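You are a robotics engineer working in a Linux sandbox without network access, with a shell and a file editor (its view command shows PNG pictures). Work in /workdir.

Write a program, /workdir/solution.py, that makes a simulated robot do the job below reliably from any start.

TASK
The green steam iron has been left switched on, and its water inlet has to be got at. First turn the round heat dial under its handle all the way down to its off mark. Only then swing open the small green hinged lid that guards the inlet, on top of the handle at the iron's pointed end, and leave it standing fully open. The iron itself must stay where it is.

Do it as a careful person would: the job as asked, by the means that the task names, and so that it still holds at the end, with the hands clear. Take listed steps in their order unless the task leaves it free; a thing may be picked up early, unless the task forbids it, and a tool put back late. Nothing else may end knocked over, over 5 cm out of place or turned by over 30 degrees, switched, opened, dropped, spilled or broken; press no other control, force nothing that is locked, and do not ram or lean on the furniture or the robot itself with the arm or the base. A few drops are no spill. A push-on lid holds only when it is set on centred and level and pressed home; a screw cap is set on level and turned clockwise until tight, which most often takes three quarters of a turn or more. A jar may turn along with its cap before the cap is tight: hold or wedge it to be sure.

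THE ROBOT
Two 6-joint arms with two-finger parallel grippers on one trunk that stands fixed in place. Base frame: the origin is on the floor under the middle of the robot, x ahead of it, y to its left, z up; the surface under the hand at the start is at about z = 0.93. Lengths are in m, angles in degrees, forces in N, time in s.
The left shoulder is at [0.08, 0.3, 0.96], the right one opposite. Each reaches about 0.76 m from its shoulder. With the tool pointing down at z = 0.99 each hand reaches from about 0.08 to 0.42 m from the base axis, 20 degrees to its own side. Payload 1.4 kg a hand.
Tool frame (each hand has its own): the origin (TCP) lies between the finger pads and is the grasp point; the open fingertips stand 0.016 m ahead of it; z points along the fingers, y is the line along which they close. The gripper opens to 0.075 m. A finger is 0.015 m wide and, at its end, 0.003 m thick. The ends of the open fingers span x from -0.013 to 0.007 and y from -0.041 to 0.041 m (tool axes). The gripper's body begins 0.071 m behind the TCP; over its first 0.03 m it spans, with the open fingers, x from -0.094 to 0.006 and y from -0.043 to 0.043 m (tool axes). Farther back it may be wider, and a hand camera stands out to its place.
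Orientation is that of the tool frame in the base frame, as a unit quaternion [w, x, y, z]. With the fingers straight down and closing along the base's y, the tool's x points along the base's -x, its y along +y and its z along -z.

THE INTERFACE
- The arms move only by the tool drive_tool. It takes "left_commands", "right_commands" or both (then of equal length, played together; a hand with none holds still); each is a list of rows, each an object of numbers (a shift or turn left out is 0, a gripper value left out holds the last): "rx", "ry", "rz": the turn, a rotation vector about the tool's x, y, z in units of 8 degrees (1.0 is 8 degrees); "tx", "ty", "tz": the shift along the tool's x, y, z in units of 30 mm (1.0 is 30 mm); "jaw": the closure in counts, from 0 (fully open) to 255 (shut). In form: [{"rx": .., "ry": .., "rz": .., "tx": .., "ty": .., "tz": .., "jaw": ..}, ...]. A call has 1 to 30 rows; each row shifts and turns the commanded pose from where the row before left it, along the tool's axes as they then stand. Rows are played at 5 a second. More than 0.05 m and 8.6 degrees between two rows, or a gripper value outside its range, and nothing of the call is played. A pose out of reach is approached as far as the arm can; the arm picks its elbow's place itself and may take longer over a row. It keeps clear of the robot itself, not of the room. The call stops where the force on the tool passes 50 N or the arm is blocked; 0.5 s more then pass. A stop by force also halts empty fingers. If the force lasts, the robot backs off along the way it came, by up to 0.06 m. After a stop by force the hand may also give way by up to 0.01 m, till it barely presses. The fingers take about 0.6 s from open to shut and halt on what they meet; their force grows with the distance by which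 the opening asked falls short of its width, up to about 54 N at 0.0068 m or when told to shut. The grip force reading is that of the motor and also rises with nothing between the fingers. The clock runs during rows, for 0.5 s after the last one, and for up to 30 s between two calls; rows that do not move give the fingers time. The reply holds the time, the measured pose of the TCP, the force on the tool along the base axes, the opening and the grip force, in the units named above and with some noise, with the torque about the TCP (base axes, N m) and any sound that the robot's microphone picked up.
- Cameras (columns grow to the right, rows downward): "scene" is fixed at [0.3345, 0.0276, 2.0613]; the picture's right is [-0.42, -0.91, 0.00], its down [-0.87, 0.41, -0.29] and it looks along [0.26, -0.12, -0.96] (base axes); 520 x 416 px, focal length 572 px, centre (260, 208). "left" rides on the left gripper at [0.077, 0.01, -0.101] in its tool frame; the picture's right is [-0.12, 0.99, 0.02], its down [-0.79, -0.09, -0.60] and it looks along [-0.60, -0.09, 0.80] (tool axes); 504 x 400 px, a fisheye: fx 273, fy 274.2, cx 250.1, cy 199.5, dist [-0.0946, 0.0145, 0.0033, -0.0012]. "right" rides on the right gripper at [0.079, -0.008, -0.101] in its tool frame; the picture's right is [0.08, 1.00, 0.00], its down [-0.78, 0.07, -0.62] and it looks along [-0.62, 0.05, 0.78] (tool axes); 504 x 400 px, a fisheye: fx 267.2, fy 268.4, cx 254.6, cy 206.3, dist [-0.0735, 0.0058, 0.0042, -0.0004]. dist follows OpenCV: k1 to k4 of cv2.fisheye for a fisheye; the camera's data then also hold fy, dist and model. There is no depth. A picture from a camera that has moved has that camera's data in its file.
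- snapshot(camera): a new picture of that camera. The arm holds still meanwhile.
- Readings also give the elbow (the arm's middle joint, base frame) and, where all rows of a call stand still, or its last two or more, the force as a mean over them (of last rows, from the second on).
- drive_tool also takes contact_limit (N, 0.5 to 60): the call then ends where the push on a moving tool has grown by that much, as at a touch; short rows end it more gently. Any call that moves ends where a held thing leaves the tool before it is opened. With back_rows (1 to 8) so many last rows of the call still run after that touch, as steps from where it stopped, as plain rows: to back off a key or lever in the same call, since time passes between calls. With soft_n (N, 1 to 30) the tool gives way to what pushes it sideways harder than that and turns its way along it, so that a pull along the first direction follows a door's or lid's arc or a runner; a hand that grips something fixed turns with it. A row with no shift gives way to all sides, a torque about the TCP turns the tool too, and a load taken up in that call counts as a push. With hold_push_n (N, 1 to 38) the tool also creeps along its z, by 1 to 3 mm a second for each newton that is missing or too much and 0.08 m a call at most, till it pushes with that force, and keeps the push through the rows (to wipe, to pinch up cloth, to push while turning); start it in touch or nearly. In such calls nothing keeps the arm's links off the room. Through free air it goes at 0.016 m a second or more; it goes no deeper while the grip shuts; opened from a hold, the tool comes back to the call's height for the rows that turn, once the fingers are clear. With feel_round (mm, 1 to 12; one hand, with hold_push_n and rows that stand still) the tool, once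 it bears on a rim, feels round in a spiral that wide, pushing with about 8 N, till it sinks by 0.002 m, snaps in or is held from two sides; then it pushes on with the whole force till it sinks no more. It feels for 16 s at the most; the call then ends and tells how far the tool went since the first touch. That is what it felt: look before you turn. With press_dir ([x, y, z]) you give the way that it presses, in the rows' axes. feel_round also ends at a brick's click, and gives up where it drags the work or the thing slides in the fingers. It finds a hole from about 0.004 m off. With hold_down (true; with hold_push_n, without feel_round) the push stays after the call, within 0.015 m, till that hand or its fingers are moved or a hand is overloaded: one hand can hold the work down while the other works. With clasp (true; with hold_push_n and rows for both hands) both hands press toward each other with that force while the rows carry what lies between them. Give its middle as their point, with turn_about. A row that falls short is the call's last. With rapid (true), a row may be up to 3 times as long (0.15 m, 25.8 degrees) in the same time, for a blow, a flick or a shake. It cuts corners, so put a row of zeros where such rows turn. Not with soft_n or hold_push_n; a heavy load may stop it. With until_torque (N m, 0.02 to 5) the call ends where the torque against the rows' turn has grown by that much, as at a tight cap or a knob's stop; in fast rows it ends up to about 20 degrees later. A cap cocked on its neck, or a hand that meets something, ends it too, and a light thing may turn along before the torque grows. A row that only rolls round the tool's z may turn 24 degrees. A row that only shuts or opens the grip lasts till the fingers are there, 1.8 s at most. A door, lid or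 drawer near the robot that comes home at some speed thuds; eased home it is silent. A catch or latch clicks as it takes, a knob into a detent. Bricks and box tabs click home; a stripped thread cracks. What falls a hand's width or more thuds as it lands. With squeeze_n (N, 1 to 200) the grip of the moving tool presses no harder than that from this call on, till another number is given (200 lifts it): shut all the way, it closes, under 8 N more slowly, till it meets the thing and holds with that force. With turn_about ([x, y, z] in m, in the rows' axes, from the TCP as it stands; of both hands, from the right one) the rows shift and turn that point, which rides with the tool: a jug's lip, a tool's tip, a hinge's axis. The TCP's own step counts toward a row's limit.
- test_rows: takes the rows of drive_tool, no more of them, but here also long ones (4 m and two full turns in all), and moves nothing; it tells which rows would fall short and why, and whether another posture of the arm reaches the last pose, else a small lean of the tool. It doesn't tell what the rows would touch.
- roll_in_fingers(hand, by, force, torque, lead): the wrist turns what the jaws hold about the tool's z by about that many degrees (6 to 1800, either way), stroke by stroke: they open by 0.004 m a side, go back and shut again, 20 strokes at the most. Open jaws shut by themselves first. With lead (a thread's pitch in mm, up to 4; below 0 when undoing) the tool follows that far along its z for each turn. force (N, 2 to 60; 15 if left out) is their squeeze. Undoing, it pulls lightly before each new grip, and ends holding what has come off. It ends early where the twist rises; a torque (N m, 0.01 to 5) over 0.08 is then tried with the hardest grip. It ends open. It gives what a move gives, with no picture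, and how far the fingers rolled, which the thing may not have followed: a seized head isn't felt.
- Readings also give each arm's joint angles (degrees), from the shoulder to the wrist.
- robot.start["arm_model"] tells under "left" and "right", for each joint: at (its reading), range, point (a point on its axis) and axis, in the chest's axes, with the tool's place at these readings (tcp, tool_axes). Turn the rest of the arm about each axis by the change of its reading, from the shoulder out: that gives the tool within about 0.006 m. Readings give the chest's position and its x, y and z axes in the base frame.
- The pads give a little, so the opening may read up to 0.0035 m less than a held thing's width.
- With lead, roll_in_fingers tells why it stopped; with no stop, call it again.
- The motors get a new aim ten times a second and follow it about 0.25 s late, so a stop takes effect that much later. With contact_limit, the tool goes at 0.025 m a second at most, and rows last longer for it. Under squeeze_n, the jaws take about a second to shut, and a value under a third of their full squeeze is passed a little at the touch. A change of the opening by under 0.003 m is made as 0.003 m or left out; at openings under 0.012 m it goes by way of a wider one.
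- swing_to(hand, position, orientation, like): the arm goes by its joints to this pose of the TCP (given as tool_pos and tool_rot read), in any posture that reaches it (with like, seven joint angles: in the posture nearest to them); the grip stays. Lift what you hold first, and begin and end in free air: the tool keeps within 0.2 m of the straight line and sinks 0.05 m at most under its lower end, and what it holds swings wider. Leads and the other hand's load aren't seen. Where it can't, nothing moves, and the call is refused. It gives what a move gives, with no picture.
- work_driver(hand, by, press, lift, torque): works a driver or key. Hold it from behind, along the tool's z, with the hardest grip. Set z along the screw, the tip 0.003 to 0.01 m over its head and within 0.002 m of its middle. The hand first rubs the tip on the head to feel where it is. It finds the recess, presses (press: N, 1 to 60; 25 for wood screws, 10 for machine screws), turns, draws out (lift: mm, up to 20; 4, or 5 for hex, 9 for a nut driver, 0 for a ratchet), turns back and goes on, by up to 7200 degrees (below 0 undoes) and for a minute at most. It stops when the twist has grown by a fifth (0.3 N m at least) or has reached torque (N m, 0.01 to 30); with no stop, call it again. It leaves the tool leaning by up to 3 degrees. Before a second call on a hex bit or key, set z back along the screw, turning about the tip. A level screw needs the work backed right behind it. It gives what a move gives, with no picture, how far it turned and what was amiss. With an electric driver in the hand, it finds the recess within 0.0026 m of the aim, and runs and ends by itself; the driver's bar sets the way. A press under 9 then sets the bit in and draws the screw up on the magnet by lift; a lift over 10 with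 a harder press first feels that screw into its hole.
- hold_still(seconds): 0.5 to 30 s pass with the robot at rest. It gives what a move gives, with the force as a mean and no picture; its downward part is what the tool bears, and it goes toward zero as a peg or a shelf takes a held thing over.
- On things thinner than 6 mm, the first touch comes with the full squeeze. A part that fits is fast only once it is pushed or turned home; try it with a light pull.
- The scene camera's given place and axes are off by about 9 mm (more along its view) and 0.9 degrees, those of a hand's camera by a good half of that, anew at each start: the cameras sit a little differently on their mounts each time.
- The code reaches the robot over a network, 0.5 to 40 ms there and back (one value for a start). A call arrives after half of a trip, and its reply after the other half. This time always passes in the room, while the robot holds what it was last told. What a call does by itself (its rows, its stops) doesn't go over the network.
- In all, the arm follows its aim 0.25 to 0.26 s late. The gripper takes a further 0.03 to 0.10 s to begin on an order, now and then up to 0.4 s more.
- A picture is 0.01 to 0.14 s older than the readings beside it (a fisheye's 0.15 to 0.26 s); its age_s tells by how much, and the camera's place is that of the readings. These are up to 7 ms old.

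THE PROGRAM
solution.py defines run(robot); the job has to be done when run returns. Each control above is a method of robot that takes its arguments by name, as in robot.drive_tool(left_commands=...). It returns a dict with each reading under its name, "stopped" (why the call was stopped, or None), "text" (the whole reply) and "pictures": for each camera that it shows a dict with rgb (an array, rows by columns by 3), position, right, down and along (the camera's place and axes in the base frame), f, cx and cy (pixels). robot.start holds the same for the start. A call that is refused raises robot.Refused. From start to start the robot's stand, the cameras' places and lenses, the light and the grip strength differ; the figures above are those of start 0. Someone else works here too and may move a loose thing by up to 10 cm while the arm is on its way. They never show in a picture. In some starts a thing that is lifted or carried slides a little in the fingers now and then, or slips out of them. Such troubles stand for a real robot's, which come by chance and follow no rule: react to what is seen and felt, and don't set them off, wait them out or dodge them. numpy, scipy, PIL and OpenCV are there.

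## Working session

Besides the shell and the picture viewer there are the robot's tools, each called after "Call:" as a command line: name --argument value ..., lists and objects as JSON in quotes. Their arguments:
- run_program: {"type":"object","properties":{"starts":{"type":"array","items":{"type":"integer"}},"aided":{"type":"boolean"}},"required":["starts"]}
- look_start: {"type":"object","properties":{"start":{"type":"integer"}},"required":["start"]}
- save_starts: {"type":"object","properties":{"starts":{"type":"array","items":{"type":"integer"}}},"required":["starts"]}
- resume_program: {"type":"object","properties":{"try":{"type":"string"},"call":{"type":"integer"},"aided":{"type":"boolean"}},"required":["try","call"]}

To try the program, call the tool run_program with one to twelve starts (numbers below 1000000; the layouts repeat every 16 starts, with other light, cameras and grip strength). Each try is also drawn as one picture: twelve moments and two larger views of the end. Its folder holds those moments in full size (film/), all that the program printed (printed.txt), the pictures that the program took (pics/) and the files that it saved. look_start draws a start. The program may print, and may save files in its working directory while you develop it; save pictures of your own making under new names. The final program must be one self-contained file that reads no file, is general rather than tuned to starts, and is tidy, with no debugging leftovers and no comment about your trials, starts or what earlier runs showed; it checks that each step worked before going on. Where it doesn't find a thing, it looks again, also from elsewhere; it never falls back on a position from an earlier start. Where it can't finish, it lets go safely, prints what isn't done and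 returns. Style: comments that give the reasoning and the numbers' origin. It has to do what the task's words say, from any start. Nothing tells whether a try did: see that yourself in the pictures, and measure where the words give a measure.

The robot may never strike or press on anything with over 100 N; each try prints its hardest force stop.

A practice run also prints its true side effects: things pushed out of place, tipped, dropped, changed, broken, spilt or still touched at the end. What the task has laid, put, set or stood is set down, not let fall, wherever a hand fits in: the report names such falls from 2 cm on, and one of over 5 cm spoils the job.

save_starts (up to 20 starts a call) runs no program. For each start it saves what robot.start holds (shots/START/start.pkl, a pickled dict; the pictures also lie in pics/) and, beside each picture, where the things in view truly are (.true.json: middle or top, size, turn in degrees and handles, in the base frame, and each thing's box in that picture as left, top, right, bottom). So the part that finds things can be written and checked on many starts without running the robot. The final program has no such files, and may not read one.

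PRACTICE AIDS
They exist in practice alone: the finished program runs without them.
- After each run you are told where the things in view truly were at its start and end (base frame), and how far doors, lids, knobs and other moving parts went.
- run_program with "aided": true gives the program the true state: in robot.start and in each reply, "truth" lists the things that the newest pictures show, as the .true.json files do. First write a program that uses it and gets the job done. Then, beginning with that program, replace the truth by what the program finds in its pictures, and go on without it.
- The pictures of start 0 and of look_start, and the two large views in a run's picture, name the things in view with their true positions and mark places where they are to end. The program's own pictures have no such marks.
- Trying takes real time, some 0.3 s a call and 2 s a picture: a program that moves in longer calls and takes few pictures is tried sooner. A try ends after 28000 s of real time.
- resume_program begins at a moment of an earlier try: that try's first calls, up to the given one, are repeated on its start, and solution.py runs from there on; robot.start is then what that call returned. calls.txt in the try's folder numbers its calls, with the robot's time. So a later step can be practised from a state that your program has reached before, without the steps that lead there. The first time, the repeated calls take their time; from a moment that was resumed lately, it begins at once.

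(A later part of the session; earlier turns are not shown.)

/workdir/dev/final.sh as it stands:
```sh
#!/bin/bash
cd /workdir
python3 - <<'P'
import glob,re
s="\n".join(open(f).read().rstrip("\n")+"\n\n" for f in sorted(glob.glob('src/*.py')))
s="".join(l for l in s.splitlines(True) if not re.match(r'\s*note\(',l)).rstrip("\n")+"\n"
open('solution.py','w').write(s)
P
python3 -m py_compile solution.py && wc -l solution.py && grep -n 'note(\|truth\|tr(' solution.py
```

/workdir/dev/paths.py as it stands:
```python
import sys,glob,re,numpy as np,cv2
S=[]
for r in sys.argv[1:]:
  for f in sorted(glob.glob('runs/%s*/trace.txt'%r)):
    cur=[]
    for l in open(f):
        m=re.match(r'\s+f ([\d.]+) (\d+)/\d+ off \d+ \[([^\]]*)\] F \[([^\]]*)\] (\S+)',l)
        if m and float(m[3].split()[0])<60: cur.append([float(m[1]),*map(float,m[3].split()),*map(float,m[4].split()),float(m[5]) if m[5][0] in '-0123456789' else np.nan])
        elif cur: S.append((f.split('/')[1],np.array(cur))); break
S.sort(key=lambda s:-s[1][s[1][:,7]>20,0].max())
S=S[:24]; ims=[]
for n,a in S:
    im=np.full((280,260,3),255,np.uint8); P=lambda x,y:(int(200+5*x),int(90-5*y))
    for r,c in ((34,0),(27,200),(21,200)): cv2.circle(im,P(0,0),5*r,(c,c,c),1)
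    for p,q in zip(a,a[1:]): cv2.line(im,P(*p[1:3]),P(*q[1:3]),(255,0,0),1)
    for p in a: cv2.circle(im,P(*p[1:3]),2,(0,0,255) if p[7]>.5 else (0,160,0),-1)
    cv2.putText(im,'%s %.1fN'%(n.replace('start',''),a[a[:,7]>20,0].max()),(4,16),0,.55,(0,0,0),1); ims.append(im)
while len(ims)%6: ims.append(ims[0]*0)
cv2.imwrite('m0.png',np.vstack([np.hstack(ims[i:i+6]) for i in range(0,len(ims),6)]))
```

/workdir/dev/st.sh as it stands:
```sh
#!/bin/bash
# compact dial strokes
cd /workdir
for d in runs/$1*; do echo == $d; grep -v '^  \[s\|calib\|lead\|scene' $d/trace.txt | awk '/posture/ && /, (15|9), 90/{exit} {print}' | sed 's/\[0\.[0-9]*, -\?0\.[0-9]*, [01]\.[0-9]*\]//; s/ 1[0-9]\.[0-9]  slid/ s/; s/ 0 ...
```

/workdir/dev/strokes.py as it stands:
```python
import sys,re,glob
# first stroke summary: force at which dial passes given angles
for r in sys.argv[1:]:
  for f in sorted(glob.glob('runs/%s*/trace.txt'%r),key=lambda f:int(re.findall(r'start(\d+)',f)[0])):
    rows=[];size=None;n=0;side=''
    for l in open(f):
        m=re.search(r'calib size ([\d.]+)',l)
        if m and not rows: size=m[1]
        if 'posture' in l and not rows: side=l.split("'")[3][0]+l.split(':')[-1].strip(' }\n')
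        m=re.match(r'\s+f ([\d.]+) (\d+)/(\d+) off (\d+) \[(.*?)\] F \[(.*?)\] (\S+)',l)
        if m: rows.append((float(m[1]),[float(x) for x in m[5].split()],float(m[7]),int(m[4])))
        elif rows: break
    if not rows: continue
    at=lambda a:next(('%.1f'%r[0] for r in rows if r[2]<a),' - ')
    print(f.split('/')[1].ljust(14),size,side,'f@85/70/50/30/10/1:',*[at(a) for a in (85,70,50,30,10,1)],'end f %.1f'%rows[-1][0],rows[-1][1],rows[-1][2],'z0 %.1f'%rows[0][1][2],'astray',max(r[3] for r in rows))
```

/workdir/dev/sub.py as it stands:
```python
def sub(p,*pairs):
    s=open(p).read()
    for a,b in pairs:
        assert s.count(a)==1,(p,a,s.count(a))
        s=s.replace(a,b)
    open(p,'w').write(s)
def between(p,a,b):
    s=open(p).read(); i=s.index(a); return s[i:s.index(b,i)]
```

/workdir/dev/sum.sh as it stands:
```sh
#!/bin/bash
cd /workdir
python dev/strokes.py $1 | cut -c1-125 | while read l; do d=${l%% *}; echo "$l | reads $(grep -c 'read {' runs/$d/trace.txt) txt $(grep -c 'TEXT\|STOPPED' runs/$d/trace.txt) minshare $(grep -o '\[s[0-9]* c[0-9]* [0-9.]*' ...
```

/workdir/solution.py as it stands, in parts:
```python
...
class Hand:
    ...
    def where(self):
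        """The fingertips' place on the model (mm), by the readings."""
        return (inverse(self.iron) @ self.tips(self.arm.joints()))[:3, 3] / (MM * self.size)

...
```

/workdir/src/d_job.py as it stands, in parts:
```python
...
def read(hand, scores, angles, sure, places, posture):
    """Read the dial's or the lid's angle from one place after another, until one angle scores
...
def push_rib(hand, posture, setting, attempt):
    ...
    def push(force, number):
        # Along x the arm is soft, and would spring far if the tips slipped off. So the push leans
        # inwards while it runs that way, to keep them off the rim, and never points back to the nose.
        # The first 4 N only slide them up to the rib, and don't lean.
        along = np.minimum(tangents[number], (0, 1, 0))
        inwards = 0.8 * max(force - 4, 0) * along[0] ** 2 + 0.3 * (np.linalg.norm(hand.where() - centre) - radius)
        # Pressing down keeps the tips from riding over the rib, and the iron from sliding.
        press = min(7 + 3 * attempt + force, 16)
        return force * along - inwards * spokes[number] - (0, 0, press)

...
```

View /workdir/runs/051_start3002/film.png

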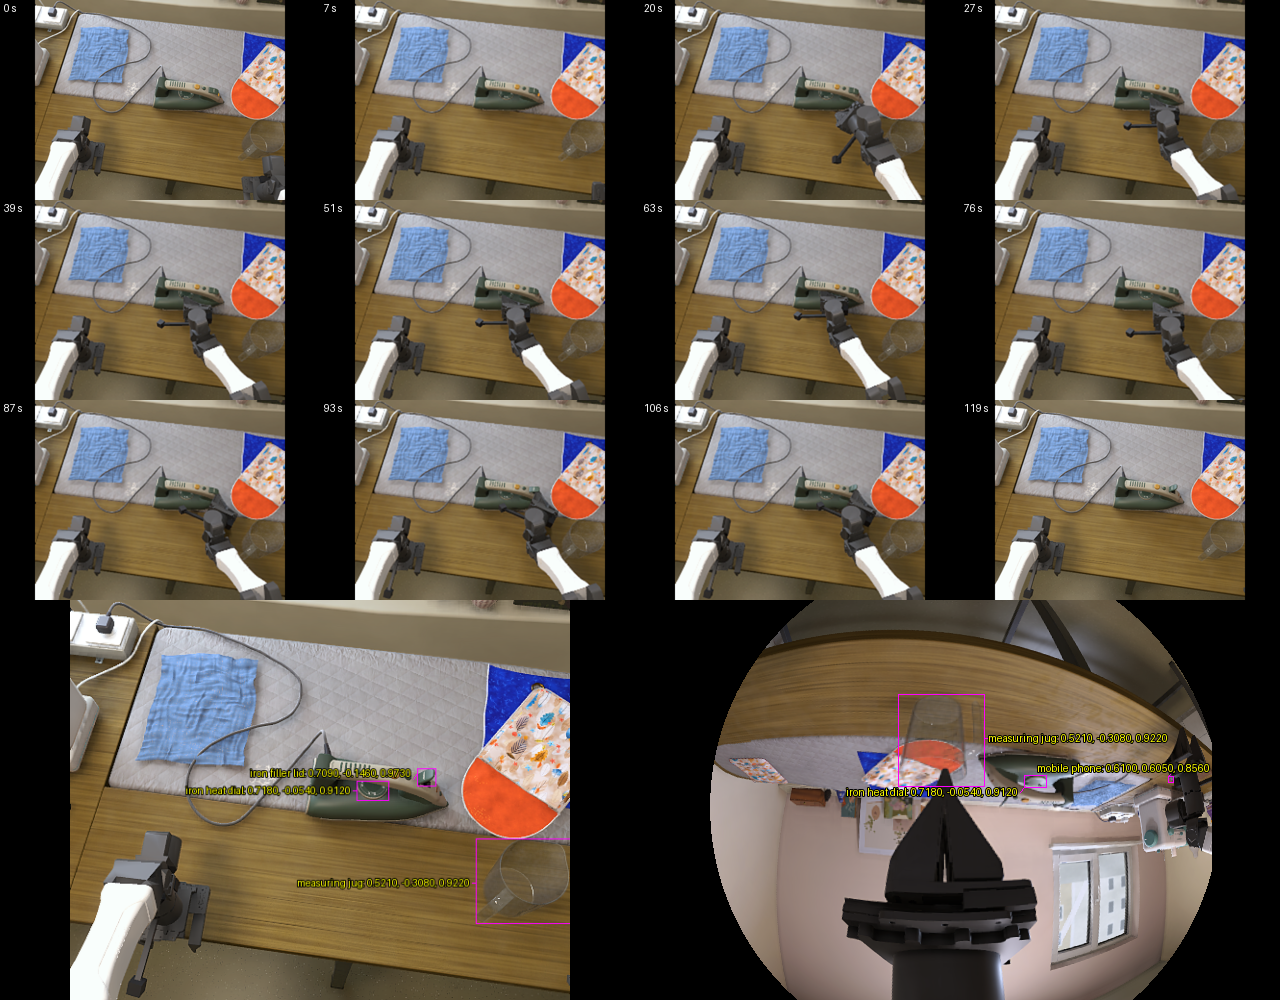

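```bash
cd /workdir && cp solution.py dev/clean_v4.py; head -c 600 runs/052_start3013/calls.txt; echo; ls runs/052_start3013 runs/052_start3013/pics | head -12; grep -n -i 'open(\|start [0-9]\|trial\|earlier\|note(\|truth' solution.py; cat runs/052_start3013/pics/$(ls runs/052_start3013/pics | grep json | sed -n 12p) | head -c 500
```

```text
1 0.1 s snapshot
2 7.7 s drive_tool
3 12.6 s drive_tool
4 14.1 s drive_tool
5 14.1 s snapshot
6 16.1 s drive_tool
7 16.1 s snapshot
8 16.2 s snapshot
9 18.7 s drive_tool
10 18.8 s snapshot
11 21.7 s drive_tool
12 21.7 s snapshot
13 25.1 s drive_tool
14 25.1 s snapshot
15 26.6 s drive_tool
16 26.6 s snapshot
17 29.3 s drive_tool
18 31.0 s drive_tool
19 31.0 s snapshot
20 33.0 s drive_tool
21 35.1 s drive_tool
22 36.5 s drive_tool
23 36.5 s snapshot
24 38.0 s drive_tool
25 38.0 s snapshot
26 39.6 s drive_tool
27 39.6 s snapshot
28 41.0 s drive_tool
29 41.0 s snapshot
30 42.6 s drive_tool
31 42.6
runs/052_start3013:
calls.txt
film
film.png
pics
printed.txt
solution.py

runs/052_start3013/pics:
000_left.json
000_left.png
000_right.json
{"position": [0.5455, 0.1211, 0.9463], "right": [0.346, 0.2621, 0.9009], "down": [-0.3315, -0.8641, 0.3787], "along": [0.8776, -0.4298, -0.2121], "f": 260.0, "cx": 248.5, "cy": 201.9, "fy": 261.1, "dist": [-0.0351, 0.0077, 0.0031, -0.0015], "model": "fisheye", "age_s": 0.203}
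```

```bash
cd /workdir && python3 - <<'P'
import glob,itertools
# runs of drive calls between pictures: a push is ..2,1?,3,1...1,4 (dial) or ..2,3+,1...1,3 (lid)
for d in sorted(glob.glob('runs/05[12]_*')):
    s=''.join('d' if 'drive' in l else 's' for l in open(d+'/calls.txt') if l.strip())
    g=[len(x) for x in s.split('s')]
    print(d[-4:],' '.join('%d%s'%(k,'x%d'%n if n>1 else '') for k,n in ((k,len(list(v))) for k,v in itertools.groupby(g[4:]))))
P
```

```text
3000 1x4 2 3 1x15 4 1 2 4 1x12 3 1 2
3001 1x3 5 1 0 1x4 2 3 1x14 4 1x2 2 3 1x13 3 2
3002 1x4 2 3 1x20 4 1 2 3 1x11 3 2
3003 1x4 2 3 1x17 4 1 2 3 1x12 3 2
3004 1x4 2 3 1x14 4 1 2 4 1x10 3 2
3005 1x4 2 3 1x13 4 1 2 4 1x10 3 2
3006 1x4 2 3 1x13 4 1 2 3 1x14 3 2
3007 1x4 2 3 1x14 4 1 2 3 1x10 3 2
3008 1x4 2 3 1x14 4 1 2 3 1x11 3 2
3009 1x4 2 3 1x13 4 1 2 4 1x11 3 2
3010 1x4 2 3 1x22 4 1 2 3 1x12 3 2
3011 1x4 2 3 1x17 4 1 2 3 1x11 3 2
3012 1x5 2 3 1x26 4 1x3 2 3 1x12 3 1 2
3013 1x4 2 3 1x22 4 2 3 1x17 4 1x3 2 3 1x12 3 2
3014 1x4 2 3 1x13 4 1 2 3 1x11 3 2
3015 1x4 2 3 1x26 4 1 2 3 1x10 3 2
3017 1x3 5 1 0 1x4 2 3 1x14 4 2 3 1x7 4 1x2 2 4 1x11 3 1 2
3026 1x4 2 3 1x16 4 1 2 3 1x11 3 2
3028 1x4 2 3 1x16 4 1 2 3 1x11 3 2
3029 1x4 2 3 1x15 4 1x3 2 4 1x11 3 2
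3030 1x4 2 3 1x25 4 1 2 3 1x12 3 1 2
3031 1x4 2 3 1x14 4 1 2 3 1x11 3 2
3033 1x3 5 1 0 1x4 2 3 1x15 4 1x2 2 3 1x11 3 2
3047 1x4 2 3 1x15 4 1 2 3 1x12 3 2
```

```bash
cd /workdir && cat src/*.py dev/hook.py > solution.py
```

```text
(no output)
```

Call:
run_program --starts '[3013,3017]' --aided true

```text
start 3013: the program ran to its end; ended at 178 s after 166 calls; force stops 0; side effects: none; picture: runs/053_start3013/film.png
truly, at the start (base frame, m): iron heat dial middle [0.7, 0.062, 0.893], turned to 90.0 degrees (shut 0.0, open 270.0); iron filler lid middle [0.707, -0.036, 0.934], turned to 15.0 degrees (shut 0.0, open 85.0); measuring jug middle [0.53, -0.356, 0.903], turned 21.0 degrees; steam iron middle [0.701, 0.046, 0.893], turned -86.0 degrees; mobile phone middle [0.46, 0.695, 0.838], turned -82.0 degrees; iron steam button middle [0.703, 0.027, 0.95], slid to -0.0 (shut 0.0, open 0.004); iron cord middle [0.821, 0.306, 0.868]; iron spray button middle [0.705, 0.0, 0.945], slid to -0.0 (shut 0.0, open 0.004)
truly, at the end (base frame, m): iron heat dial middle [0.701, 0.062, 0.893], turned to 0.1 degrees (shut 0.0, open 270.0); iron filler lid middle [0.707, -0.029, 0.954], turned to 85.0 degrees (shut 0.0, open 85.0); measuring jug middle [0.53, -0.356, 0.903], turned 21.0 degrees; steam iron middle [0.701, 0.046, 0.893], turned -86.0 degrees; mobile phone middle [0.46, 0.695, 0.838], turned -82.0 degrees; iron steam button middle [0.703, 0.027, 0.95], slid to -0.0 (shut 0.0, open 0.004); iron cord middle [0.819, 0.307, 0.87]; iron spray button middle [0.705, 0.001, 0.945], slid to -0.0 (shut 0.0, open 0.004)
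truly, parts that move: iron heat dial turns from 0 (shut) to 270 (open) degrees: 90 at the start, -0 to 90 on the way, 0.1 at the end; iron filler lid turns from 0 (shut) to 85 (open) degrees: 15 at the start, 14.6 to 85 on the way, 85 at the end; iron steam button slides from 0 (shut) to 4 (open) mm: -0 at the start, -0 to -0 on the way, -0 at the end; iron spray button slides from 0 (shut) to 4 (open) mm: -0 at the start, -0 to -0 on the way, -0 at the end
The dial is off and the lid stands fully open.

start 3017: the program ran to its end; ended at 186 s after 147 calls; force stops 0; side effects: none; picture: runs/053_start3017/film.png
truly, at the start (base frame, m): iron heat dial middle [0.722, 0.036, 0.886], turned to 90.0 degrees (shut 0.0, open 270.0); iron filler lid middle [0.719, -0.062, 0.926], turned to 15.0 degrees (shut 0.0, open 85.0); measuring jug middle [0.548, -0.244, 0.896], turned 61.0 degrees; mobile phone middle [0.548, 0.602, 0.832], turned -125.0 degrees; steam iron middle [0.722, 0.02, 0.886], turned -92.0 degrees; iron cord middle [0.838, 0.286, 0.865]; iron steam button middle [0.721, 0.001, 0.943], slid to -0.0 (shut 0.0, open 0.004)
truly, at the end (base frame, m): iron heat dial middle [0.723, 0.035, 0.886], turned to 0.0 degrees (shut 0.0, open 270.0); iron filler lid middle [0.719, -0.055, 0.946], turned to 85.0 degrees (shut 0.0, open 85.0); measuring jug middle [0.548, -0.244, 0.896], turned 61.0 degrees; mobile phone middle [0.548, 0.602, 0.832], turned -125.0 degrees
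truly, parts that move: iron heat dial turns from 0 (shut) to 270 (open) degrees: 90 at the start, -0 to 90 on the way, 0 at the end; iron filler lid turns from 0 (shut) to 85 (open) degrees: 15 at the start, 14.7 to 85 on the way, 85 at the end; iron steam button slides from 0 (shut) to 4 (open) mm: -0 at the start, -0 to -0 on the way, -0 at the end; iron spray button slides from 0 (shut) to 4 (open) mm: -0 at the start, -0 to -0 on the way, -0 at the end
The dial is off and the lid stands fully open.
```

```bash
cd /workdir && cp dev/clean_v4.py solution.py; dev/st.sh 053_start3013; dev/st.sh 053_start3017
```

```text
== runs/053_start3013
 posture {'side': 'right', 'posture': (95, 22, 87.5)}
 read {'angle': np.int64(89), 'score': 0.276, 'truth': [90.0, 15.0]}
 f 0.0 0/55 [ 1.7 -27.4 7.8] F [ 4.2 -4.7 8.5] 90.0 s [-1.4 -0. 1.4]
 f 1.0 0/55 [ 1.6 -27.3 7.7] F [ 3.8 -5.4 9.8] 90.0 s [-2.3 -0. 1.4]
 f 2.0 2/55 [ -0.9 -26.4 7.7] F [ 4.8 -4.8 9.7] 90.0 s [-2.8 -0.6 1. ]
 f 2.5 5/55 [ -3.2 -26. 7.8] F [ 3.8 -2.3 10.2] 89.9 s [-3.2 -0.4 0.6]
 f 2.8 5/55 [ -3.6 -25.8 7.8] F [ 7.8 -8.5 11.8] 89.9 s [-3.4 -0.3 0.3]
 f 3.8 5/55 [ -3.6 -25.7 7.8] F [ 7.1 -5.4 12.8] 89.8 s [-3.6 -0.4 0.6]
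 f 4.8 5/55 [ -3.7 -25.7 7.8] F [ 7.3 -6.8 14.3] 89.7 s [-3.8 -0.4 0.7]
 f 5.8 5/55 [ -3.7 -25.7 7.8] F [ 6.7 -7.1 15.6] 89.7 s [-3.9 -0.4 0.8]
 f 6.8 5/55 [ -3.7 -25.6 7.7] F [ 10.6 -10. 16.1] 89.6 s [-4.2 -0.2 0.9]
 f 7.8 5/55 [ -3.7 -25.5 7.7] F [ 8.4 -10.3 17.7] 89.4 s [-4.5 -0.1 1. ]
 f 8.8 5/55 [ -3.8 -25.5 7.8] F [ 6.7 -7.6 18.3] 89.2 s [-4.6 -0.3 1. ]
 f 9.8 5/55 [ -3.9 -25.4 7.6] F [ 9.3 -11.7 17.6] 89.1 s [-4.8 -0.5 1. ]
 f 10.8 5/55 [ -3.5 -24.6 7.7] F [ 11.4 -12. 18.1] 88.9 s [-4.8 -0.4 1.1]
 f 11.8 5/55 [ -3.4 -24.4 7.7] F [ 10.3 -11.5 17.4] 88.8 s [-4.9 -0.5 1. ]
 f 12.8 5/55 [ -3.4 -24.4 7.7] F [ 9.5 -12.4 17.3] 88.7 s [-4.7 -0.3 1. ]
 f 13.8 5/55 [ -3.3 -24.1 7.7] F [ 9.6 -9.8 17.5] 88.6 s [-4.4 -0.3 0.9]
 f 14.8 5/55 [ -3.2 -24.1 7.8] F [ 11.3 -11.2 16.6] 88.5 s [-4.6 -0.2 0.8]
 f 15.8 7/55 [ -3.1 -21.1 7.8] F [10.7 -9.6 15.5] 88.1 s [-4.4 -0.6 0.5]
 f 16.2 7/55 [ -3.1 -21. 7.8] F [ 11.9 -13. 16.6] 88.0 s [-4.7 -0.6 0.4]
 f 17.2 7/55 [ -3.4 -20.5 7.7] F [ 11.1 -11.2 16.9] 87.3 s [-4.6 -0.5 0.8]
 f 18.2 9/55 [ -4.6 -19.3 7.8] F [ 11.5 -12.5 16.6] 83.5 s [-4.4 -0.7 0.8]
 f 18.8 14/55 [ -6.4 -16.2 7.7] F [ 8.4 -6.7 13.7] 78.9 s [-4.6 -0.8 0.8]
 f 18.5 20/55 [ -6.9 -10.8 7.8] F [ 7.3 -7.3 14. ] 78.6 s [-4.4 -0.9 1. ]
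 read {'angle': np.int64(78), 'score': 0.28, 'truth': [78.5, 14.8]}
 f 0.0 1/50 [ -5.1 -24.7 7.9] F [ 3.3 -5.5 11.1] 78.5 s [-2.1 -0.6 0.3]
 f 1.0 3/50 [ -5.8 -23.8 7.7] F [ 4. -3.6 13.2] 78.5 s [-2.7 -0.6 0.6]
 f 1.5 4/50 [ -7.2 -22.8 7.7] F [ 3.7 -2.1 12.4] 78.5 s [-3. -0.6 1. ]
 f 2.2 5/50 [ -7.2 -22.8 7.6] F [ 6.1 -5.5 14.6] 78.4 s [-3.7 -0.7 1. ]
 f 3.0 5/50 [ -7.3 -22.7 7.7] F [ 6.4 -7. 15.2] 78.4 s [-4. -0.9 1.1]
 f 4.0 5/50 [ -7.3 -22.7 7.6] F [ 6.3 -5.4 15.9] 78.3 s [-4.1 -0.5 1.2]
 f 5.0 5/50 [ -7.4 -22.6 7.6] F [ 6. -6.1 16.8] 77.9 s [-4.3 -0.5 1.3]
 f 6.0 5/50 [ -7.5 -22.5 7.6] F [ 7.1 -7.7 17.7] 77.8 s [-4.4 -0.5 1.2]
 f 7.0 6/50 [ -8.3 -22. 7.6] F [ 8.3 -8.8 16.6] 75.3 s [-4.5 -0.6 1.2]
 f 7.8 8/50 [ -9.5 -21.1 7.7] F [ 7. -9.5 18.2] 71.6 s [-4.2 -0.6 0.9]
 f 8.2 9/50 [-10.6 -20.1 7.6] F [ 6.4 -7.9 17.5] 68.0 s [-4.1 -0.5 1.3]
 f 9.0 11/50 [-11.9 -18.9 7.7] F [ 5.4 -7.7 17.7] 63.6 s [-4.3 -0.5 0.9]
 f 9.5 15/50 [-13.8 -16.6 7.7] F [ 5.8 -10. 16.3] 56.4 s [-4. -0.5 1.1]
 f 9.5 19/50 [-16. -13.1 7.7] F [ 4.9 -9.3 16.3] 46.6 s [-3.9 -0.3 1. ]
 f 9.5 24/50 [-17.7 -9.3 7.8] F [ 5.6 -10.7 16.6] 36.8 s [-3.4 -0.2 0.8]
 f 9.2 28/50 [-19.3 -5.4 7.9] F [ 0.9 -8.9 17.3] 26.5 s [-2.4 0.3 0.8]
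 f 9.2 33/50 [-20.1 -1.7 7.8] F [ 2. -12.6 15.5] 16.8 s [-2.5 0.4 0.5]
 f 9.0 39/50 [-19.4 4.4 7.9] F [ 2.5 -12.1 16.4] -0.0 s [-2.4 0.6 0.6]
 f 8.5 39/50 [-19.4 4.4 8.1] F [ 4.8 -16. 17.7] -0.0 s [-2.4 1.1 0.2]
 f 9.5 39/50 [-19.6 4.5 8.1] F [ 1.5 -13.5 18.6] -0.0 s [-2.1 1.3 0.1]
 read {'angle': np.int64(-8), 'score': 0.181, 'truth': [0.2, 14.6]}
 read {'angle': np.int64(1), 'score': 0.272, 'truth': [0.2, 14.6]}
== runs/053_start3017
 posture {'side': 'left', 'posture': (86, 22, 87.5)}
 read {'angle': np.int64(89), 'score': 0.275, 'truth': [90.0, 15.0]}
 f 0.0 0/55 [ 3.6 -28.5 8.5] F [ 3. -0.4 7. ] 89.8 s [0.7 0.9 0.8]
 f 1.0 0/55 [ 3.6 -28.5 8.3] F [ 2.2 -3. 9.7] 89.7 s [0.4 0.8 1.2]
 f 2.0 0/55 [ 3.5 -28.4 8.2] F [ 2.3 -4. 9.8] 89.6 s [0.3 0.6 0.6]
 f 3.0 0/55 [ 3.2 -28.4 8.3] F [ 2.9 -2.4 11.2] 88.9 s [-0.3 0.6 0.7]
 f 4.0 13/55 [-10.7 -23.1 8.2] F [ 3.1 0.9 10.5] 58.0 s [0.9 0.1 1.4]
 f 2.0 18/55 [-14.4 -19.6 8.1] F [ 2. -1.7 9.7] 47.2 s [0.8 0.3 1.1]
 f 1.8 19/55 [-15.1 -18.4 8.2] F [-0.3 -6.1 9.6] 44.1 s [0.6 0.7 1.1]
 f 2.5 22/55 [-16.8 -16.5 8.2] F [ 0.5 -5.2 9. ] 38.8 s [0.5 0.8 1.2]
 f 2.8 26/55 [-18.6 -12.8 7.9] F [ 0.6 -5.5 9.7] 30.5 s [0.2 0.3 1.4]
 f 2.8 30/55 [-19.9 -8.9 7.9] F [-0.8 -6.1 10.2] 22.1 s [0.3 0.3 1.1]
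 f 2.8 35/55 [-20.7 -4.5 7.9] F [-0.4 -7.1 9.9] 12.9 s [ 0.3 -0.1 1.4]
 f 2.5 40/55 [-20.8 0.7 8. ] F [ 0.2 -3.2 10.6] 1.7 s [0.6 0.1 1.5]
 f 2.2 41/55 [-20.7 1.7 7.9] F [ -1.5 -10.4 11.6] -0.0 s [0.6 0.6 1.5]
 f 3.0 42/55 [-20.5 2.2 8.1] F [-0.9 -9.3 12.5] -0.0 s [0.4 0.9 1.6]
 f 3.8 43/55 [-20.5 3.1 7.9] F [ -1.2 -12.4 11.4] -0.0 s [0.3 0.6 1.5]
 f 4.5 43/55 [-20.6 3.3 7.9] F [ -1.6 -10.5 13.3] -0.0 s [0.3 0.5 1.9]
 f 5.5 44/55 [-20.4 3.7 7.9] F [ 0.4 -8.7 13.9] -0.0 s [0.3 0.5 1.9]
 f 6.2 45/55 [-20.4 4.7 7.8] F [ 0.6 -9.4 15.2] -0.0 s [0.2 0.4 1.9]
 read {'angle': np.int64(3), 'score': 0.259, 'truth': [0.0, 14.8]}
 f 0.0 1/13 [-19.3 2.7 7.9] F [ -2.5 -10.6 12.3] -0.0 s [-0.2 0.7 1.5]
 f 1.0 1/13 [-17.8 2.9 7.7] F [ 0.2 -6.1 13.1] -0.0 s [-1.6 0.7 1.9]
 f 2.0 1/13 [-17.8 3.2 7.6] F [ 0.6 -10.7 14.4] -0.0 s [-1.6 0.4 1.6]
 f 3.0 2/13 [-17.8 3.4 7.7] F [ 2.2 -9.6 13.6] -0.0 s [-1.7 0.6 1.8]
 f 3.8 2/13 [-17.8 3.7 7.7] F [ 0.6 -9. 16.1] -0.0 s [-2. 0.7 1.8]
 f 4.8 3/13 [-17.8 4.4 7.7] F [ 1.2 -9. 17.2] -0.0 s [-1.9 0.8 2.2]
 f 5.5 3/13 [-17.8 4.7 7.7] F [ 1.6 -10. 17.2] -0.0 s [-2. 0.8 2.3]
 f 6.5 4/13 [-17.8 5.1 7.7] F [ 1.1 -13.1 18.2] -0.0 s [-2. 0.7 2.4]
 read {'angle': np.int64(3), 'score': 0.249, 'truth': [0.0, 14.7]}
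```

```bash
cd /workdir && python3 - <<'P'
exec(open('dev/sub.py').read())
sub('src/d_job.py',
("""        # The first 4 N only slide them up to the rib, and don't lean.
        along = np.minimum(tangents[number], (0, 1, 0))
        inwards = 0.8 * max(force - 4, 0) * along[0] ** 2 + 0.3 * (np.linalg.norm(hand.where() - centre) - radius)
""","""        along = np.minimum(tangents[number], (0, 1, 0))
        # The first 4 N only bring them up to the rib; a lean of over 5 N would slide them along it.
        lean = np.clip(0.8 * (force - 4), 0, 5) * along[0] ** 2
        inwards = lean + 0.3 * (np.linalg.norm(hand.where() - centre) - radius)
"""))
P
cat src/*.py dev/hook.py > solution.py
```

```text
(no output)
```

Call:
run_program --starts '[3013,1101,1105,115,10,3012,3015,3030,2002]' --aided true

```text
start 3013: the program ran to its end; ended at 133 s after 119 calls; force stops 0; side effects: none; picture: runs/054_start3013/film.png
truly, at the start (base frame, m): iron heat dial middle [0.7, 0.062, 0.893], turned to 90.0 degrees (shut 0.0, open 270.0); iron filler lid middle [0.707, -0.036, 0.934], turned to 15.0 degrees (shut 0.0, open 85.0); measuring jug middle [0.53, -0.356, 0.903], turned 21.0 degrees; steam iron middle [0.701, 0.046, 0.893], turned -86.0 degrees; mobile phone middle [0.46, 0.695, 0.838], turned -82.0 degrees; iron steam button middle [0.703, 0.027, 0.95], slid to -0.0 (shut 0.0, open 0.004); iron cord middle [0.821, 0.306, 0.868]; iron spray button middle [0.705, 0.0, 0.945], slid to -0.0 (shut 0.0, open 0.004)
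truly, at the end (base frame, m): iron heat dial middle [0.701, 0.062, 0.893], turned to 0.2 degrees (shut 0.0, open 270.0); iron filler lid middle [0.707, -0.029, 0.954], turned to 85.0 degrees (shut 0.0, open 85.0); measuring jug middle [0.53, -0.356, 0.903], turned 21.0 degrees; steam iron middle [0.701, 0.046, 0.893], turned -86.0 degrees; mobile phone middle [0.46, 0.695, 0.838], turned -82.0 degrees; iron steam button middle [0.703, 0.027, 0.95], slid to -0.0 (shut 0.0, open 0.004); iron cord middle [0.819, 0.306, 0.87]; iron spray button middle [0.705, 0.001, 0.945], slid to -0.0 (shut 0.0, open 0.004)
truly, parts that move: iron heat dial turns from 0 (shut) to 270 (open) degrees: 90 at the start, -0 to 90 on the way, 0.2 at the end; iron filler lid turns from 0 (shut) to 85 (open) degrees: 15 at the start, 14.8 to 85 on the way, 85 at the end; iron steam button slides from 0 (shut) to 4 (open) mm: -0 at the start, -0 to -0 on the way, -0 at the end; iron spray button slides from 0 (shut) to 4 (open) mm: -0 at the start, -0 to -0 on the way, -0 at the end
The dial is off and the lid stands fully open.

start 1101: the program ran to its end; ended at 133 s after 113 calls; force stops 0; side effects: none; picture: runs/054_start1101/film.png
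truly, at the start (base frame, m): iron heat dial middle [0.701, 0.035, 0.989], turned to 90.0 degrees (shut 0.0, open 270.0); iron filler lid middle [0.71, -0.073, 1.033], turned to 15.0 degrees (shut 0.0, open 85.0); measuring jug middle [0.545, -0.277, 1.0], turned -88.0 degrees; mobile phone middle [0.456, 0.711, 0.928], turned -88.0 degrees; wallet middle [0.388, 0.838, 0.934], turned -92.0 degrees
truly, at the end (base frame, m): iron heat dial middle [0.702, 0.035, 0.989], turned to 0.0 degrees (shut 0.0, open 270.0); iron filler lid middle [0.709, -0.065, 1.055], turned to 85.0 degrees (shut 0.0, open 85.0); mobile phone middle [0.456, 0.711, 0.928], turned -88.0 degrees; measuring jug middle [0.545, -0.277, 1.0], turned -88.0 degrees; wallet middle [0.388, 0.838, 0.934], turned -92.0 degrees
truly, parts that move: iron heat dial turns from 0 (shut) to 270 (open) degrees: 90 at the start, -0 to 90 on the way, 0 at the end; iron filler lid turns from 0 (shut) to 85 (open) degrees: 15 at the start, 14.8 to 85 on the way, 85 at the end; iron steam button slides from 0 (shut) to 5 (open) mm: -0 at the start, -0 to -0 on the way, -0 at the end; iron spray button slides from 0 (shut) to 5 (open) mm: -0 at the start, -0 to -0 on the way, -0 at the end
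The dial is off and the lid stands fully open.

start 1105: the program ran to its end; ended at 126 s after 111 calls; force stops 0; side effects: none; picture: runs/054_start1105/film.png
truly, at the start (base frame, m): iron heat dial middle [0.682, 0.048, 0.913], turned to 90.0 degrees (shut 0.0, open 270.0); iron filler lid middle [0.67, -0.052, 0.954], turned to 15.0 degrees (shut 0.0, open 85.0); steam iron middle [0.68, 0.031, 0.913], turned -96.0 degrees; flap pocket middle [0.791, -0.321, 0.857], its own corners [[0.711, -0.146, 0.854], [0.604, -0.274, 0.854], [0.834, -0.482, 0.856], [0.957, -0.333, 0.857]], 100% lying open; iron spray button middle [0.675, -0.015, 0.965], slid to -0.0 (shut 0.0, open 0.004); iron steam button middle [0.678, 0.012, 0.971], slid to -0.0 (shut 0.0, open 0.004); mobile phone middle [0.571, 0.675, 0.857], turned -68.0 degrees
truly, at the end (base frame, m): iron heat dial middle [0.682, 0.047, 0.913], turned to 0.0 degrees (shut 0.0, open 270.0); iron filler lid middle [0.671, -0.045, 0.975], turned to 85.0 degrees (shut 0.0, open 85.0); steam iron middle [0.68, 0.031, 0.913], turned -96.0 degrees; iron steam button middle [0.678, 0.012, 0.971], slid to -0.0 (shut 0.0, open 0.004); mobile phone middle [0.571, 0.675, 0.857], turned -68.0 degrees; iron spray button middle [0.675, -0.015, 0.965], slid to -0.0 (shut 0.0, open 0.004)
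truly, parts that move: iron heat dial turns from 0 (shut) to 270 (open) degrees: 90 at the start, -0 to 90 on the way, 0 at the end; iron filler lid turns from 0 (shut) to 85 (open) degrees: 15 at the start, 14.8 to 85 on the way, 85 at the end; iron spray button slides from 0 (shut) to 4 (open) mm: -0 at the start, -0 to -0 on the way, -0 at the end; iron steam button slides from 0 (shut) to 4 (open) mm: -0 at the start, -0 to -0 on the way, -0 at the end
The dial is off and the lid stands fully open.

start 115: the program ran to its end; ended at 172 s after 141 calls; force stops 0; side effects: none; picture: runs/054_start115/film.png
truly, at the start (base frame, m): iron heat dial middle [0.682, -0.014, 0.965], turned to 90.0 degrees (shut 0.0, open 270.0); iron filler lid middle [0.679, -0.12, 1.009], turned to 15.0 degrees (shut 0.0, open 85.0); measuring jug middle [0.468, -0.415, 0.976], turned 32.0 degrees
truly, at the end (base frame, m): iron heat dial middle [0.683, -0.014, 0.965], turned to 0.0 degrees (shut 0.0, open 270.0); iron filler lid middle [0.679, -0.112, 1.031], turned to 85.0 degrees (shut 0.0, open 85.0); measuring jug middle [0.468, -0.415, 0.976], turned 32.0 degrees
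truly, parts that move: iron heat dial turns from 0 (shut) to 270 (open) degrees: 90 at the start, -0 to 90 on the way, 0 at the end; iron filler lid turns from 0 (shut) to 85 (open) degrees: 15 at the start, 14.7 to 85 on the way, 85 at the end; iron steam button slides from 0 (shut) to 5 (open) mm: -0 at the start, -0 to -0 on the way, -0 at the end; iron spray button slides from 0 (shut) to 5 (open) mm: -0 at the start, -0 to -0 on the way, -0 at the end
The dial is off and the lid stands fully open.

start 10: the program ran to its end; ended at 124 s after 107 calls; force stops 0; side effects: none; picture: runs/054_start10/film.png
truly, at the start (base frame, m): iron heat dial middle [0.718, -0.054, 0.912], turned to 90.0 degrees (shut 0.0, open 270.0); iron filler lid middle [0.708, -0.153, 0.953], turned to 15.0 degrees (shut 0.0, open 85.0); measuring jug middle [0.521, -0.308, 0.922], turned 132.0 degrees; mobile phone middle [0.61, 0.605, 0.856], turned -104.0 degrees
truly, at the end (base frame, m): iron heat dial middle [0.718, -0.054, 0.912], turned to 0.0 degrees (shut 0.0, open 270.0); iron filler lid middle [0.709, -0.146, 0.973], turned to 85.0 degrees (shut 0.0, open 85.0); measuring jug middle [0.521, -0.308, 0.922], turned 132.0 degrees; mobile phone middle [0.61, 0.605, 0.856], turned -104.0 degrees
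truly, parts that move: iron heat dial turns from 0 (shut) to 270 (open) degrees: 90 at the start, -0 to 90 on the way, 0 at the end; iron filler lid turns from 0 (shut) to 85 (open) degrees: 15 at the start, 14.8 to 85 on the way, 85 at the end; iron steam button slides from 0 (shut) to 4 (open) mm: -0 at the start, -0 to -0 on the way, -0 at the end; iron spray button slides from 0 (shut) to 4 (open) mm: -0 at the start, -0 to -0 on the way, -0 at the end
The dial is off and the lid stands fully open.

start 3012: the program ran to its end; ended at 135 s after 119 calls; force stops 0; side effects: none; picture: runs/054_start3012/film.png
truly, at the start (base frame, m): iron heat dial middle [0.652, 0.044, 0.879], turned to 90.0 degrees (shut 0.0, open 270.0); iron filler lid middle [0.656, -0.053, 0.92], turned to 15.0 degrees (shut 0.0, open 85.0); measuring jug middle [0.497, -0.381, 0.89], turned 75.0 degrees; mobile phone middle [0.418, 0.604, 0.825], turned -59.0 degrees; steam iron middle [0.653, 0.028, 0.88], turned -88.0 degrees; iron cord middle [0.778, 0.29, 0.856]; iron steam button middle [0.653, 0.009, 0.936], slid to -0.0 (shut 0.0, open 0.004); iron spray button middle [0.654, -0.017, 0.931], slid to -0.0 (shut 0.0, open 0.004); lining piece middle [0.797, 0.43, 0.822], its own corners [[0.645, 0.53, 0.822], [0.672, 0.308, 0.822], [0.94, 0.339, 0.824], [0.915, 0.555, 0.822]], 96% lying open
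truly, at the end (base frame, m): iron heat dial middle [0.653, 0.044, 0.879], turned to 0.0 degrees (shut 0.0, open 270.0); iron filler lid middle [0.656, -0.046, 0.94], turned to 85.0 degrees (shut 0.0, open 85.0); measuring jug middle [0.497, -0.381, 0.89], turned 75.0 degrees; mobile phone middle [0.418, 0.604, 0.825], turned -59.0 degrees; steam iron middle [0.653, 0.028, 0.88], turned -88.0 degrees; iron cord middle [0.78, 0.291, 0.856]; iron steam button middle [0.654, 0.009, 0.936], slid to -0.0 (shut 0.0, open 0.004); iron spray button middle [0.655, -0.017, 0.931], slid to -0.0 (shut 0.0, open 0.004); lining piece middle [0.797, 0.43, 0.822], its own corners [[0.646, 0.529, 0.822], [0.673, 0.309, 0.822], [0.939, 0.339, 0.826], [0.913, 0.555, 0.823]], 96% lying open
truly, parts that move: iron heat dial turns from 0 (shut) to 270 (open) degrees: 90 at the start, -0 to 90 on the way, 0 at the end; iron filler lid turns from 0 (shut) to 85 (open) degrees: 15 at the start, 14.7 to 85 on the way, 85 at the end; iron steam button slides from 0 (shut) to 4 (open) mm: -0 at the start, -0 to -0 on the way, -0 at the end; iron spray button slides from 0 (shut) to 4 (open) mm: -0 at the start, -0 to -0 on the way, -0 at the end
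The dial is off and the lid stands fully open.

start 3015: the program ran to its end; ended at 132 s after 115 calls; force stops 0; side effects: none; picture: runs/054_start3015/film.png
truly, at the start (base frame, m): iron heat dial middle [0.202, -0.835, 1.012], turned to 90.0 degrees (shut 0.0, open 270.0); iron filler lid middle [0.092, -0.841, 1.058], turned to 15.0 degrees (shut 0.0, open 85.0)
truly, at the end (base frame, m): iron heat dial middle [0.201, -0.835, 1.012], turned to 0.0 degrees (shut 0.0, open 270.0); iron filler lid middle [0.1, -0.841, 1.08], turned to 85.0 degrees (shut 0.0, open 85.0)
truly, parts that move: iron heat dial turns from 0 (shut) to 270 (open) degrees: 90 at the start, -0 to 90 on the way, 0 at the end; iron filler lid turns from 0 (shut) to 85 (open) degrees: 15 at the start, 14.7 to 85 on the way, 85 at the end; iron steam button slides from 0 (shut) to 5 (open) mm: -0 at the start, -0 to -0 on the way, -0 at the end; iron spray button slides from 0 (shut) to 5 (open) mm: -0 at the start, -0 to -0 on the way, -0 at the end
The dial is off and the lid stands fully open.

start 3030: the program ran to its end; ended at 137 s after 119 calls; force stops 0; side effects: none; picture: runs/054_start3030/film.png
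truly, at the start (base frame, m): iron heat dial middle [0.677, -0.048, 0.987], turned to 90.0 degrees (shut 0.0, open 270.0); iron filler lid middle [0.673, -0.156, 1.031], turned to 15.0 degrees (shut 0.0, open 85.0); measuring jug middle [0.457, -0.495, 0.998], turned 163.0 degrees; mobile phone middle [0.495, 0.59, 0.927], turned -132.0 degrees
truly, at the end (base frame, m): iron heat dial middle [0.677, -0.049, 0.987], turned to 0.0 degrees (shut 0.0, open 270.0); iron filler lid middle [0.673, -0.148, 1.054], turned to 85.0 degrees (shut 0.0, open 85.0); mobile phone middle [0.495, 0.59, 0.927], turned -132.0 degrees; measuring jug middle [0.457, -0.495, 0.998], turned 163.0 degrees
truly, parts that move: iron heat dial turns from 0 (shut) to 270 (open) degrees: 90 at the start, -0 to 90 on the way, 0 at the end; iron filler lid turns from 0 (shut) to 85 (open) degrees: 15 at the start, 14.8 to 85 on the way, 85 at the end; iron steam button slides from 0 (shut) to 5 (open) mm: -0 at the start, -0 to -0 on the way, -0 at the end; iron spray button slides from 0 (shut) to 5 (open) mm: -0 at the start, -0 to -0 on the way, -0 at the end
The dial is off and the lid stands fully open.

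start 2002: the program ran to its end; ended at 129 s after 113 calls; force stops 0; side effects: none; picture: runs/054_start2002/film.png
truly, at the start (base frame, m): iron heat dial middle [0.715, -0.021, 0.971], turned to 90.0 degrees (shut 0.0, open 270.0); iron filler lid middle [0.712, -0.127, 1.015], turned to 15.0 degrees (shut 0.0, open 85.0); measuring jug middle [0.515, -0.431, 0.982], turned 137.0 degrees; mobile phone middle [0.474, 0.621, 0.912], turned -88.0 degrees
truly, at the end (base frame, m): iron heat dial middle [0.715, -0.021, 0.971], turned to 0.0 degrees (shut 0.0, open 270.0); iron filler lid middle [0.713, -0.12, 1.037], turned to 85.0 degrees (shut 0.0, open 85.0); mobile phone middle [0.474, 0.621, 0.912], turned -88.0 degrees; measuring jug middle [0.515, -0.431, 0.982], turned 137.0 degrees
truly, parts that move: iron heat dial turns from 0 (shut) to 270 (open) degrees: 90 at the start, -0 to 90 on the way, 0 at the end; iron filler lid turns from 0 (shut) to 85 (open) degrees: 15 at the start, 14.8 to 85 on the way, 85 at the end; iron steam button slides from 0 (shut) to 5 (open) mm: -0 at the start, -0 to -0 on the way, -0 at the end; iron spray button slides from 0 (shut) to 5 (open) mm: -0 at the start, -0 to -0 on the way, -0 at the end
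The dial is off and the lid stands fully open.
```

```bash
cd /workdir && cp dev/clean_v4.py solution.py; dev/sum.sh 054; python3 dev/paths.py 054
```

```text
054_start10    0.897 r(95, 22, 87.5) f 9.8 9.8 9.0 8.5 9.2 9.2 end f 10.2 [-20.8, 5.2, 8.1] -0.0 z0 8.1 ast | reads 4 txt 0 minshare 0.69
054_start115   0.943 r(95, 22, 87.5) f 10.2 9.5 4.8 6.2  -   -  end f 9.0 [-22.9, -1.6, 7.2] 20.6 z0 6.9 as | reads 5 txt 0 minshare 0.65
054_start1101  0.971 r(95, 22, 87.5) f 11.5 11.0 5.5 6.0 7.8 7.8 end f 9.2 [-19.0, 5.5, 7.5] -0.0 z0 7.5 as | reads 4 txt 0 minshare 0.67
054_start1105  0.909 r(95, 22, 87.5) f 12.5 12.0 11.5 10.2 10.2 10.2 end f 11.0 [-19.8, 5.1, 8.4] -0.0 z0 8 | reads 4 txt 0 minshare 0.68
054_start2002  0.964 r(95, 22, 87.5) f 10.5 9.8 4.9 5.6 6.6 6.6 end f 7.1 [-20.0, 5.5, 7.6] -0.0 z0 7.7 ast | reads 4 txt 0 minshare 0.72
054_start3012  0.869 r(95, 22, 87.5) f 11.8 12.0 11.0 10.0 10.0 10.5 end f 12.5 [-20.6, 6.3, 7.6] -0.0 z0 7 | reads 7 txt 0 minshare 0.61
054_start3013  0.888 r(95, 22, 87.5) f 14.5 14.2 13.8 12.2 11.8 11.8 end f 12.0 [-19.3, 4.3, 8.1] -0.0 z0 7 | reads 6 txt 0 minshare 0.63
054_start3015  0.983 r(95, 22, 87.5) f 11.2 5.6 5.1 6.9 9.4 9.4 end f 9.6 [-19.9, 6.4, 7.2] -0.0 z0 7.2 ast | reads 4 txt 0 minshare 0.59
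054_start3030  0.960 r(95, 22, 87.5) f 10.2 9.5 5.0 6.0 7.2 7.2 end f 9.5 [-19.7, 6.0, 7.4] -0.0 z0 7.4 ast | reads 5 txt 0 minshare 0.59
```

View /workdir/m0.png

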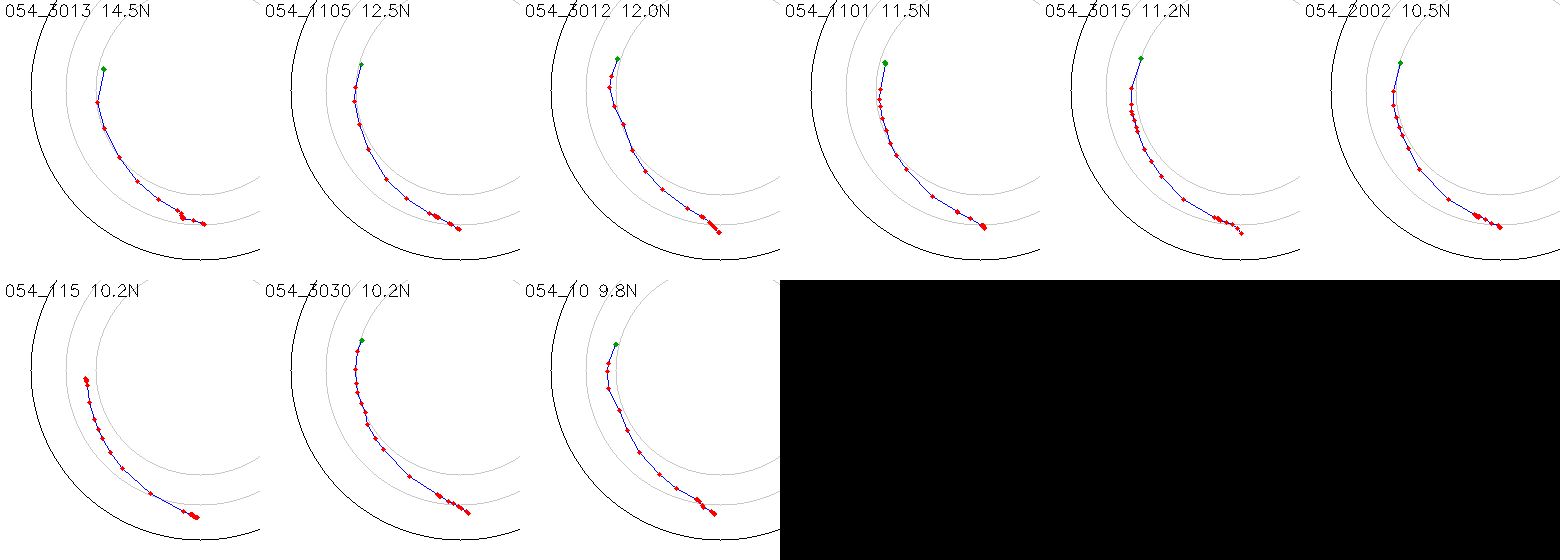

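```bash
cd /workdir && dev/final.sh; cp solution.py dev/clean_v5.py; rm -rf dev/src_v5; cp -r src dev/src_v5; sed -n '/^DIAL_VIEWS/,/^LID_VIEWS/p' solution.py; awk 'length>122' solution.py | wc -l
```

```text
1157 solution.py
DIAL_VIEWS = [(35, -70, 60), (25, -60, 35), (60, -80, 45), (45, -110, 90), (30, -50, 28)]
# Steeper than 25 degrees the fingers would meet the handle, flatter than 18 their wedge would lie
# on the rim; beyond these headings the gripper or the camera would meet the handle's posts.
# The roll is known to a degree, so 2.5 less surely sets them on the corner that leads.
DIAL_POSTURES = [(heading, pitch, FLAT - 2.5) for pitch in (22, 20, 18) for heading in (95, 101, 86, 78, 70)]
DIAL_SPAN = [(-24, 12, 7), (5, -26, 7)]


def dial_setting(hand, posture):
    # Both ribs together score about 0.28, one alone at most 0.15.
    return read(hand, dial_scores, np.arange(-12, DIAL_RANGE + 12), 0.24, DIAL_VIEWS, posture)


def push_rib(hand, posture, setting, attempt):
    """The dial is too flat, and too close under the handle, to be gripped and turned. So the shut
    fingers' corner is set on its face behind a rib, and pushes that clockwise, round the heel's side."""
    radius = (RIB_FROM + RIB_TO) / 2 + 1    # the corner creeps inwards on its way up to the rib
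    height = DIAL_TOP + 3
    centre = np.array([6, -1, height])      # the tips' middle is this far off that corner
    rib = max(angle for angle in RIBS_AT_OFF + min(setting, DIAL_RANGE) if angle <= 300)
    angles = np.arange(rib + 20, RIBS_AT_OFF[1] - 3, -1 / radius / DEG) * DEG
    spokes = np.c_[np.cos(angles), np.sin(angles), 0 * angles]
    path, tangents = centre + radius * spokes, np.cross(spokes, (0, 0, 1))
    # The dial starts with a jerk, so the joints lead from the outset the way that the circle bends.
    ways = np.maximum(tangents, (-1, 0.7, 0))

    def push(force, number):
        # Along x the arm is soft, and would spring far if the tips slipped off. So the push leans
        # inwards while it runs that way, to keep them off the rim, and never points back to the nose.
        along = np.minimum(tangents[number], (0, 1, 0))
        # The first 4 N only bring them up to the rib; a lean of over 5 N would slide them along it.
        lean = np.clip(0.8 * (force - 4), 0, 5) * along[0] ** 2
        inwards = lean + 0.3 * (np.linalg.norm(hand.where() - centre) - radius)
        # Pressing down keeps the tips from riding over the rib, and the iron from sliding.
        press = min(7 + 3 * attempt + force, 16)
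        return force * along - inwards * spokes[number] - (0, 0, press)

    try:
        # Come in from the pointed end's side: the cord may hang over the handle further back.
        hand.move([hand.at((35, -55, 25), *posture), hand.at((24, -30, 19), *posture)], 10 * MM)
        go_and_look(hand, path[0] + (0, 0, 10), posture, 6 * MM)
        hand.move([hand.at(path[0] - (0, 0, 2), *posture)], 3 * MM)
        hand.move([hand.at(path[0], *posture)], 3 * MM, push(0, 0) * (0, 0, 1))
        # An easy dial goes along with the tips before they touch the rib, and is at its stop sooner.
        return stroke(hand, posture, path, ways, push, stop_from=(setting - 20) * DEG * radius, slack=10,
                      rise=1, least=min(4 * attempt, 12), most=19)
    finally:
        # Let off where the tips stand and lift them, so that they don't drag the dial back.
        x, y, _ = hand.where()
        hand.move([hand.at((x, y, height), *posture)], 3 * MM)
        hand.move([hand.at((x, y - 2, 17), *posture)], 3 * MM)
        hand.move([hand.at((x + 15, -45, 20), *posture), hand.at((25, -65, 30), *posture)], 8 * MM)


LID_VIEWS = [(120, -65, 55), (120, -95, 75), (115, -50, 40), (110, -70, 95)]
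0
```

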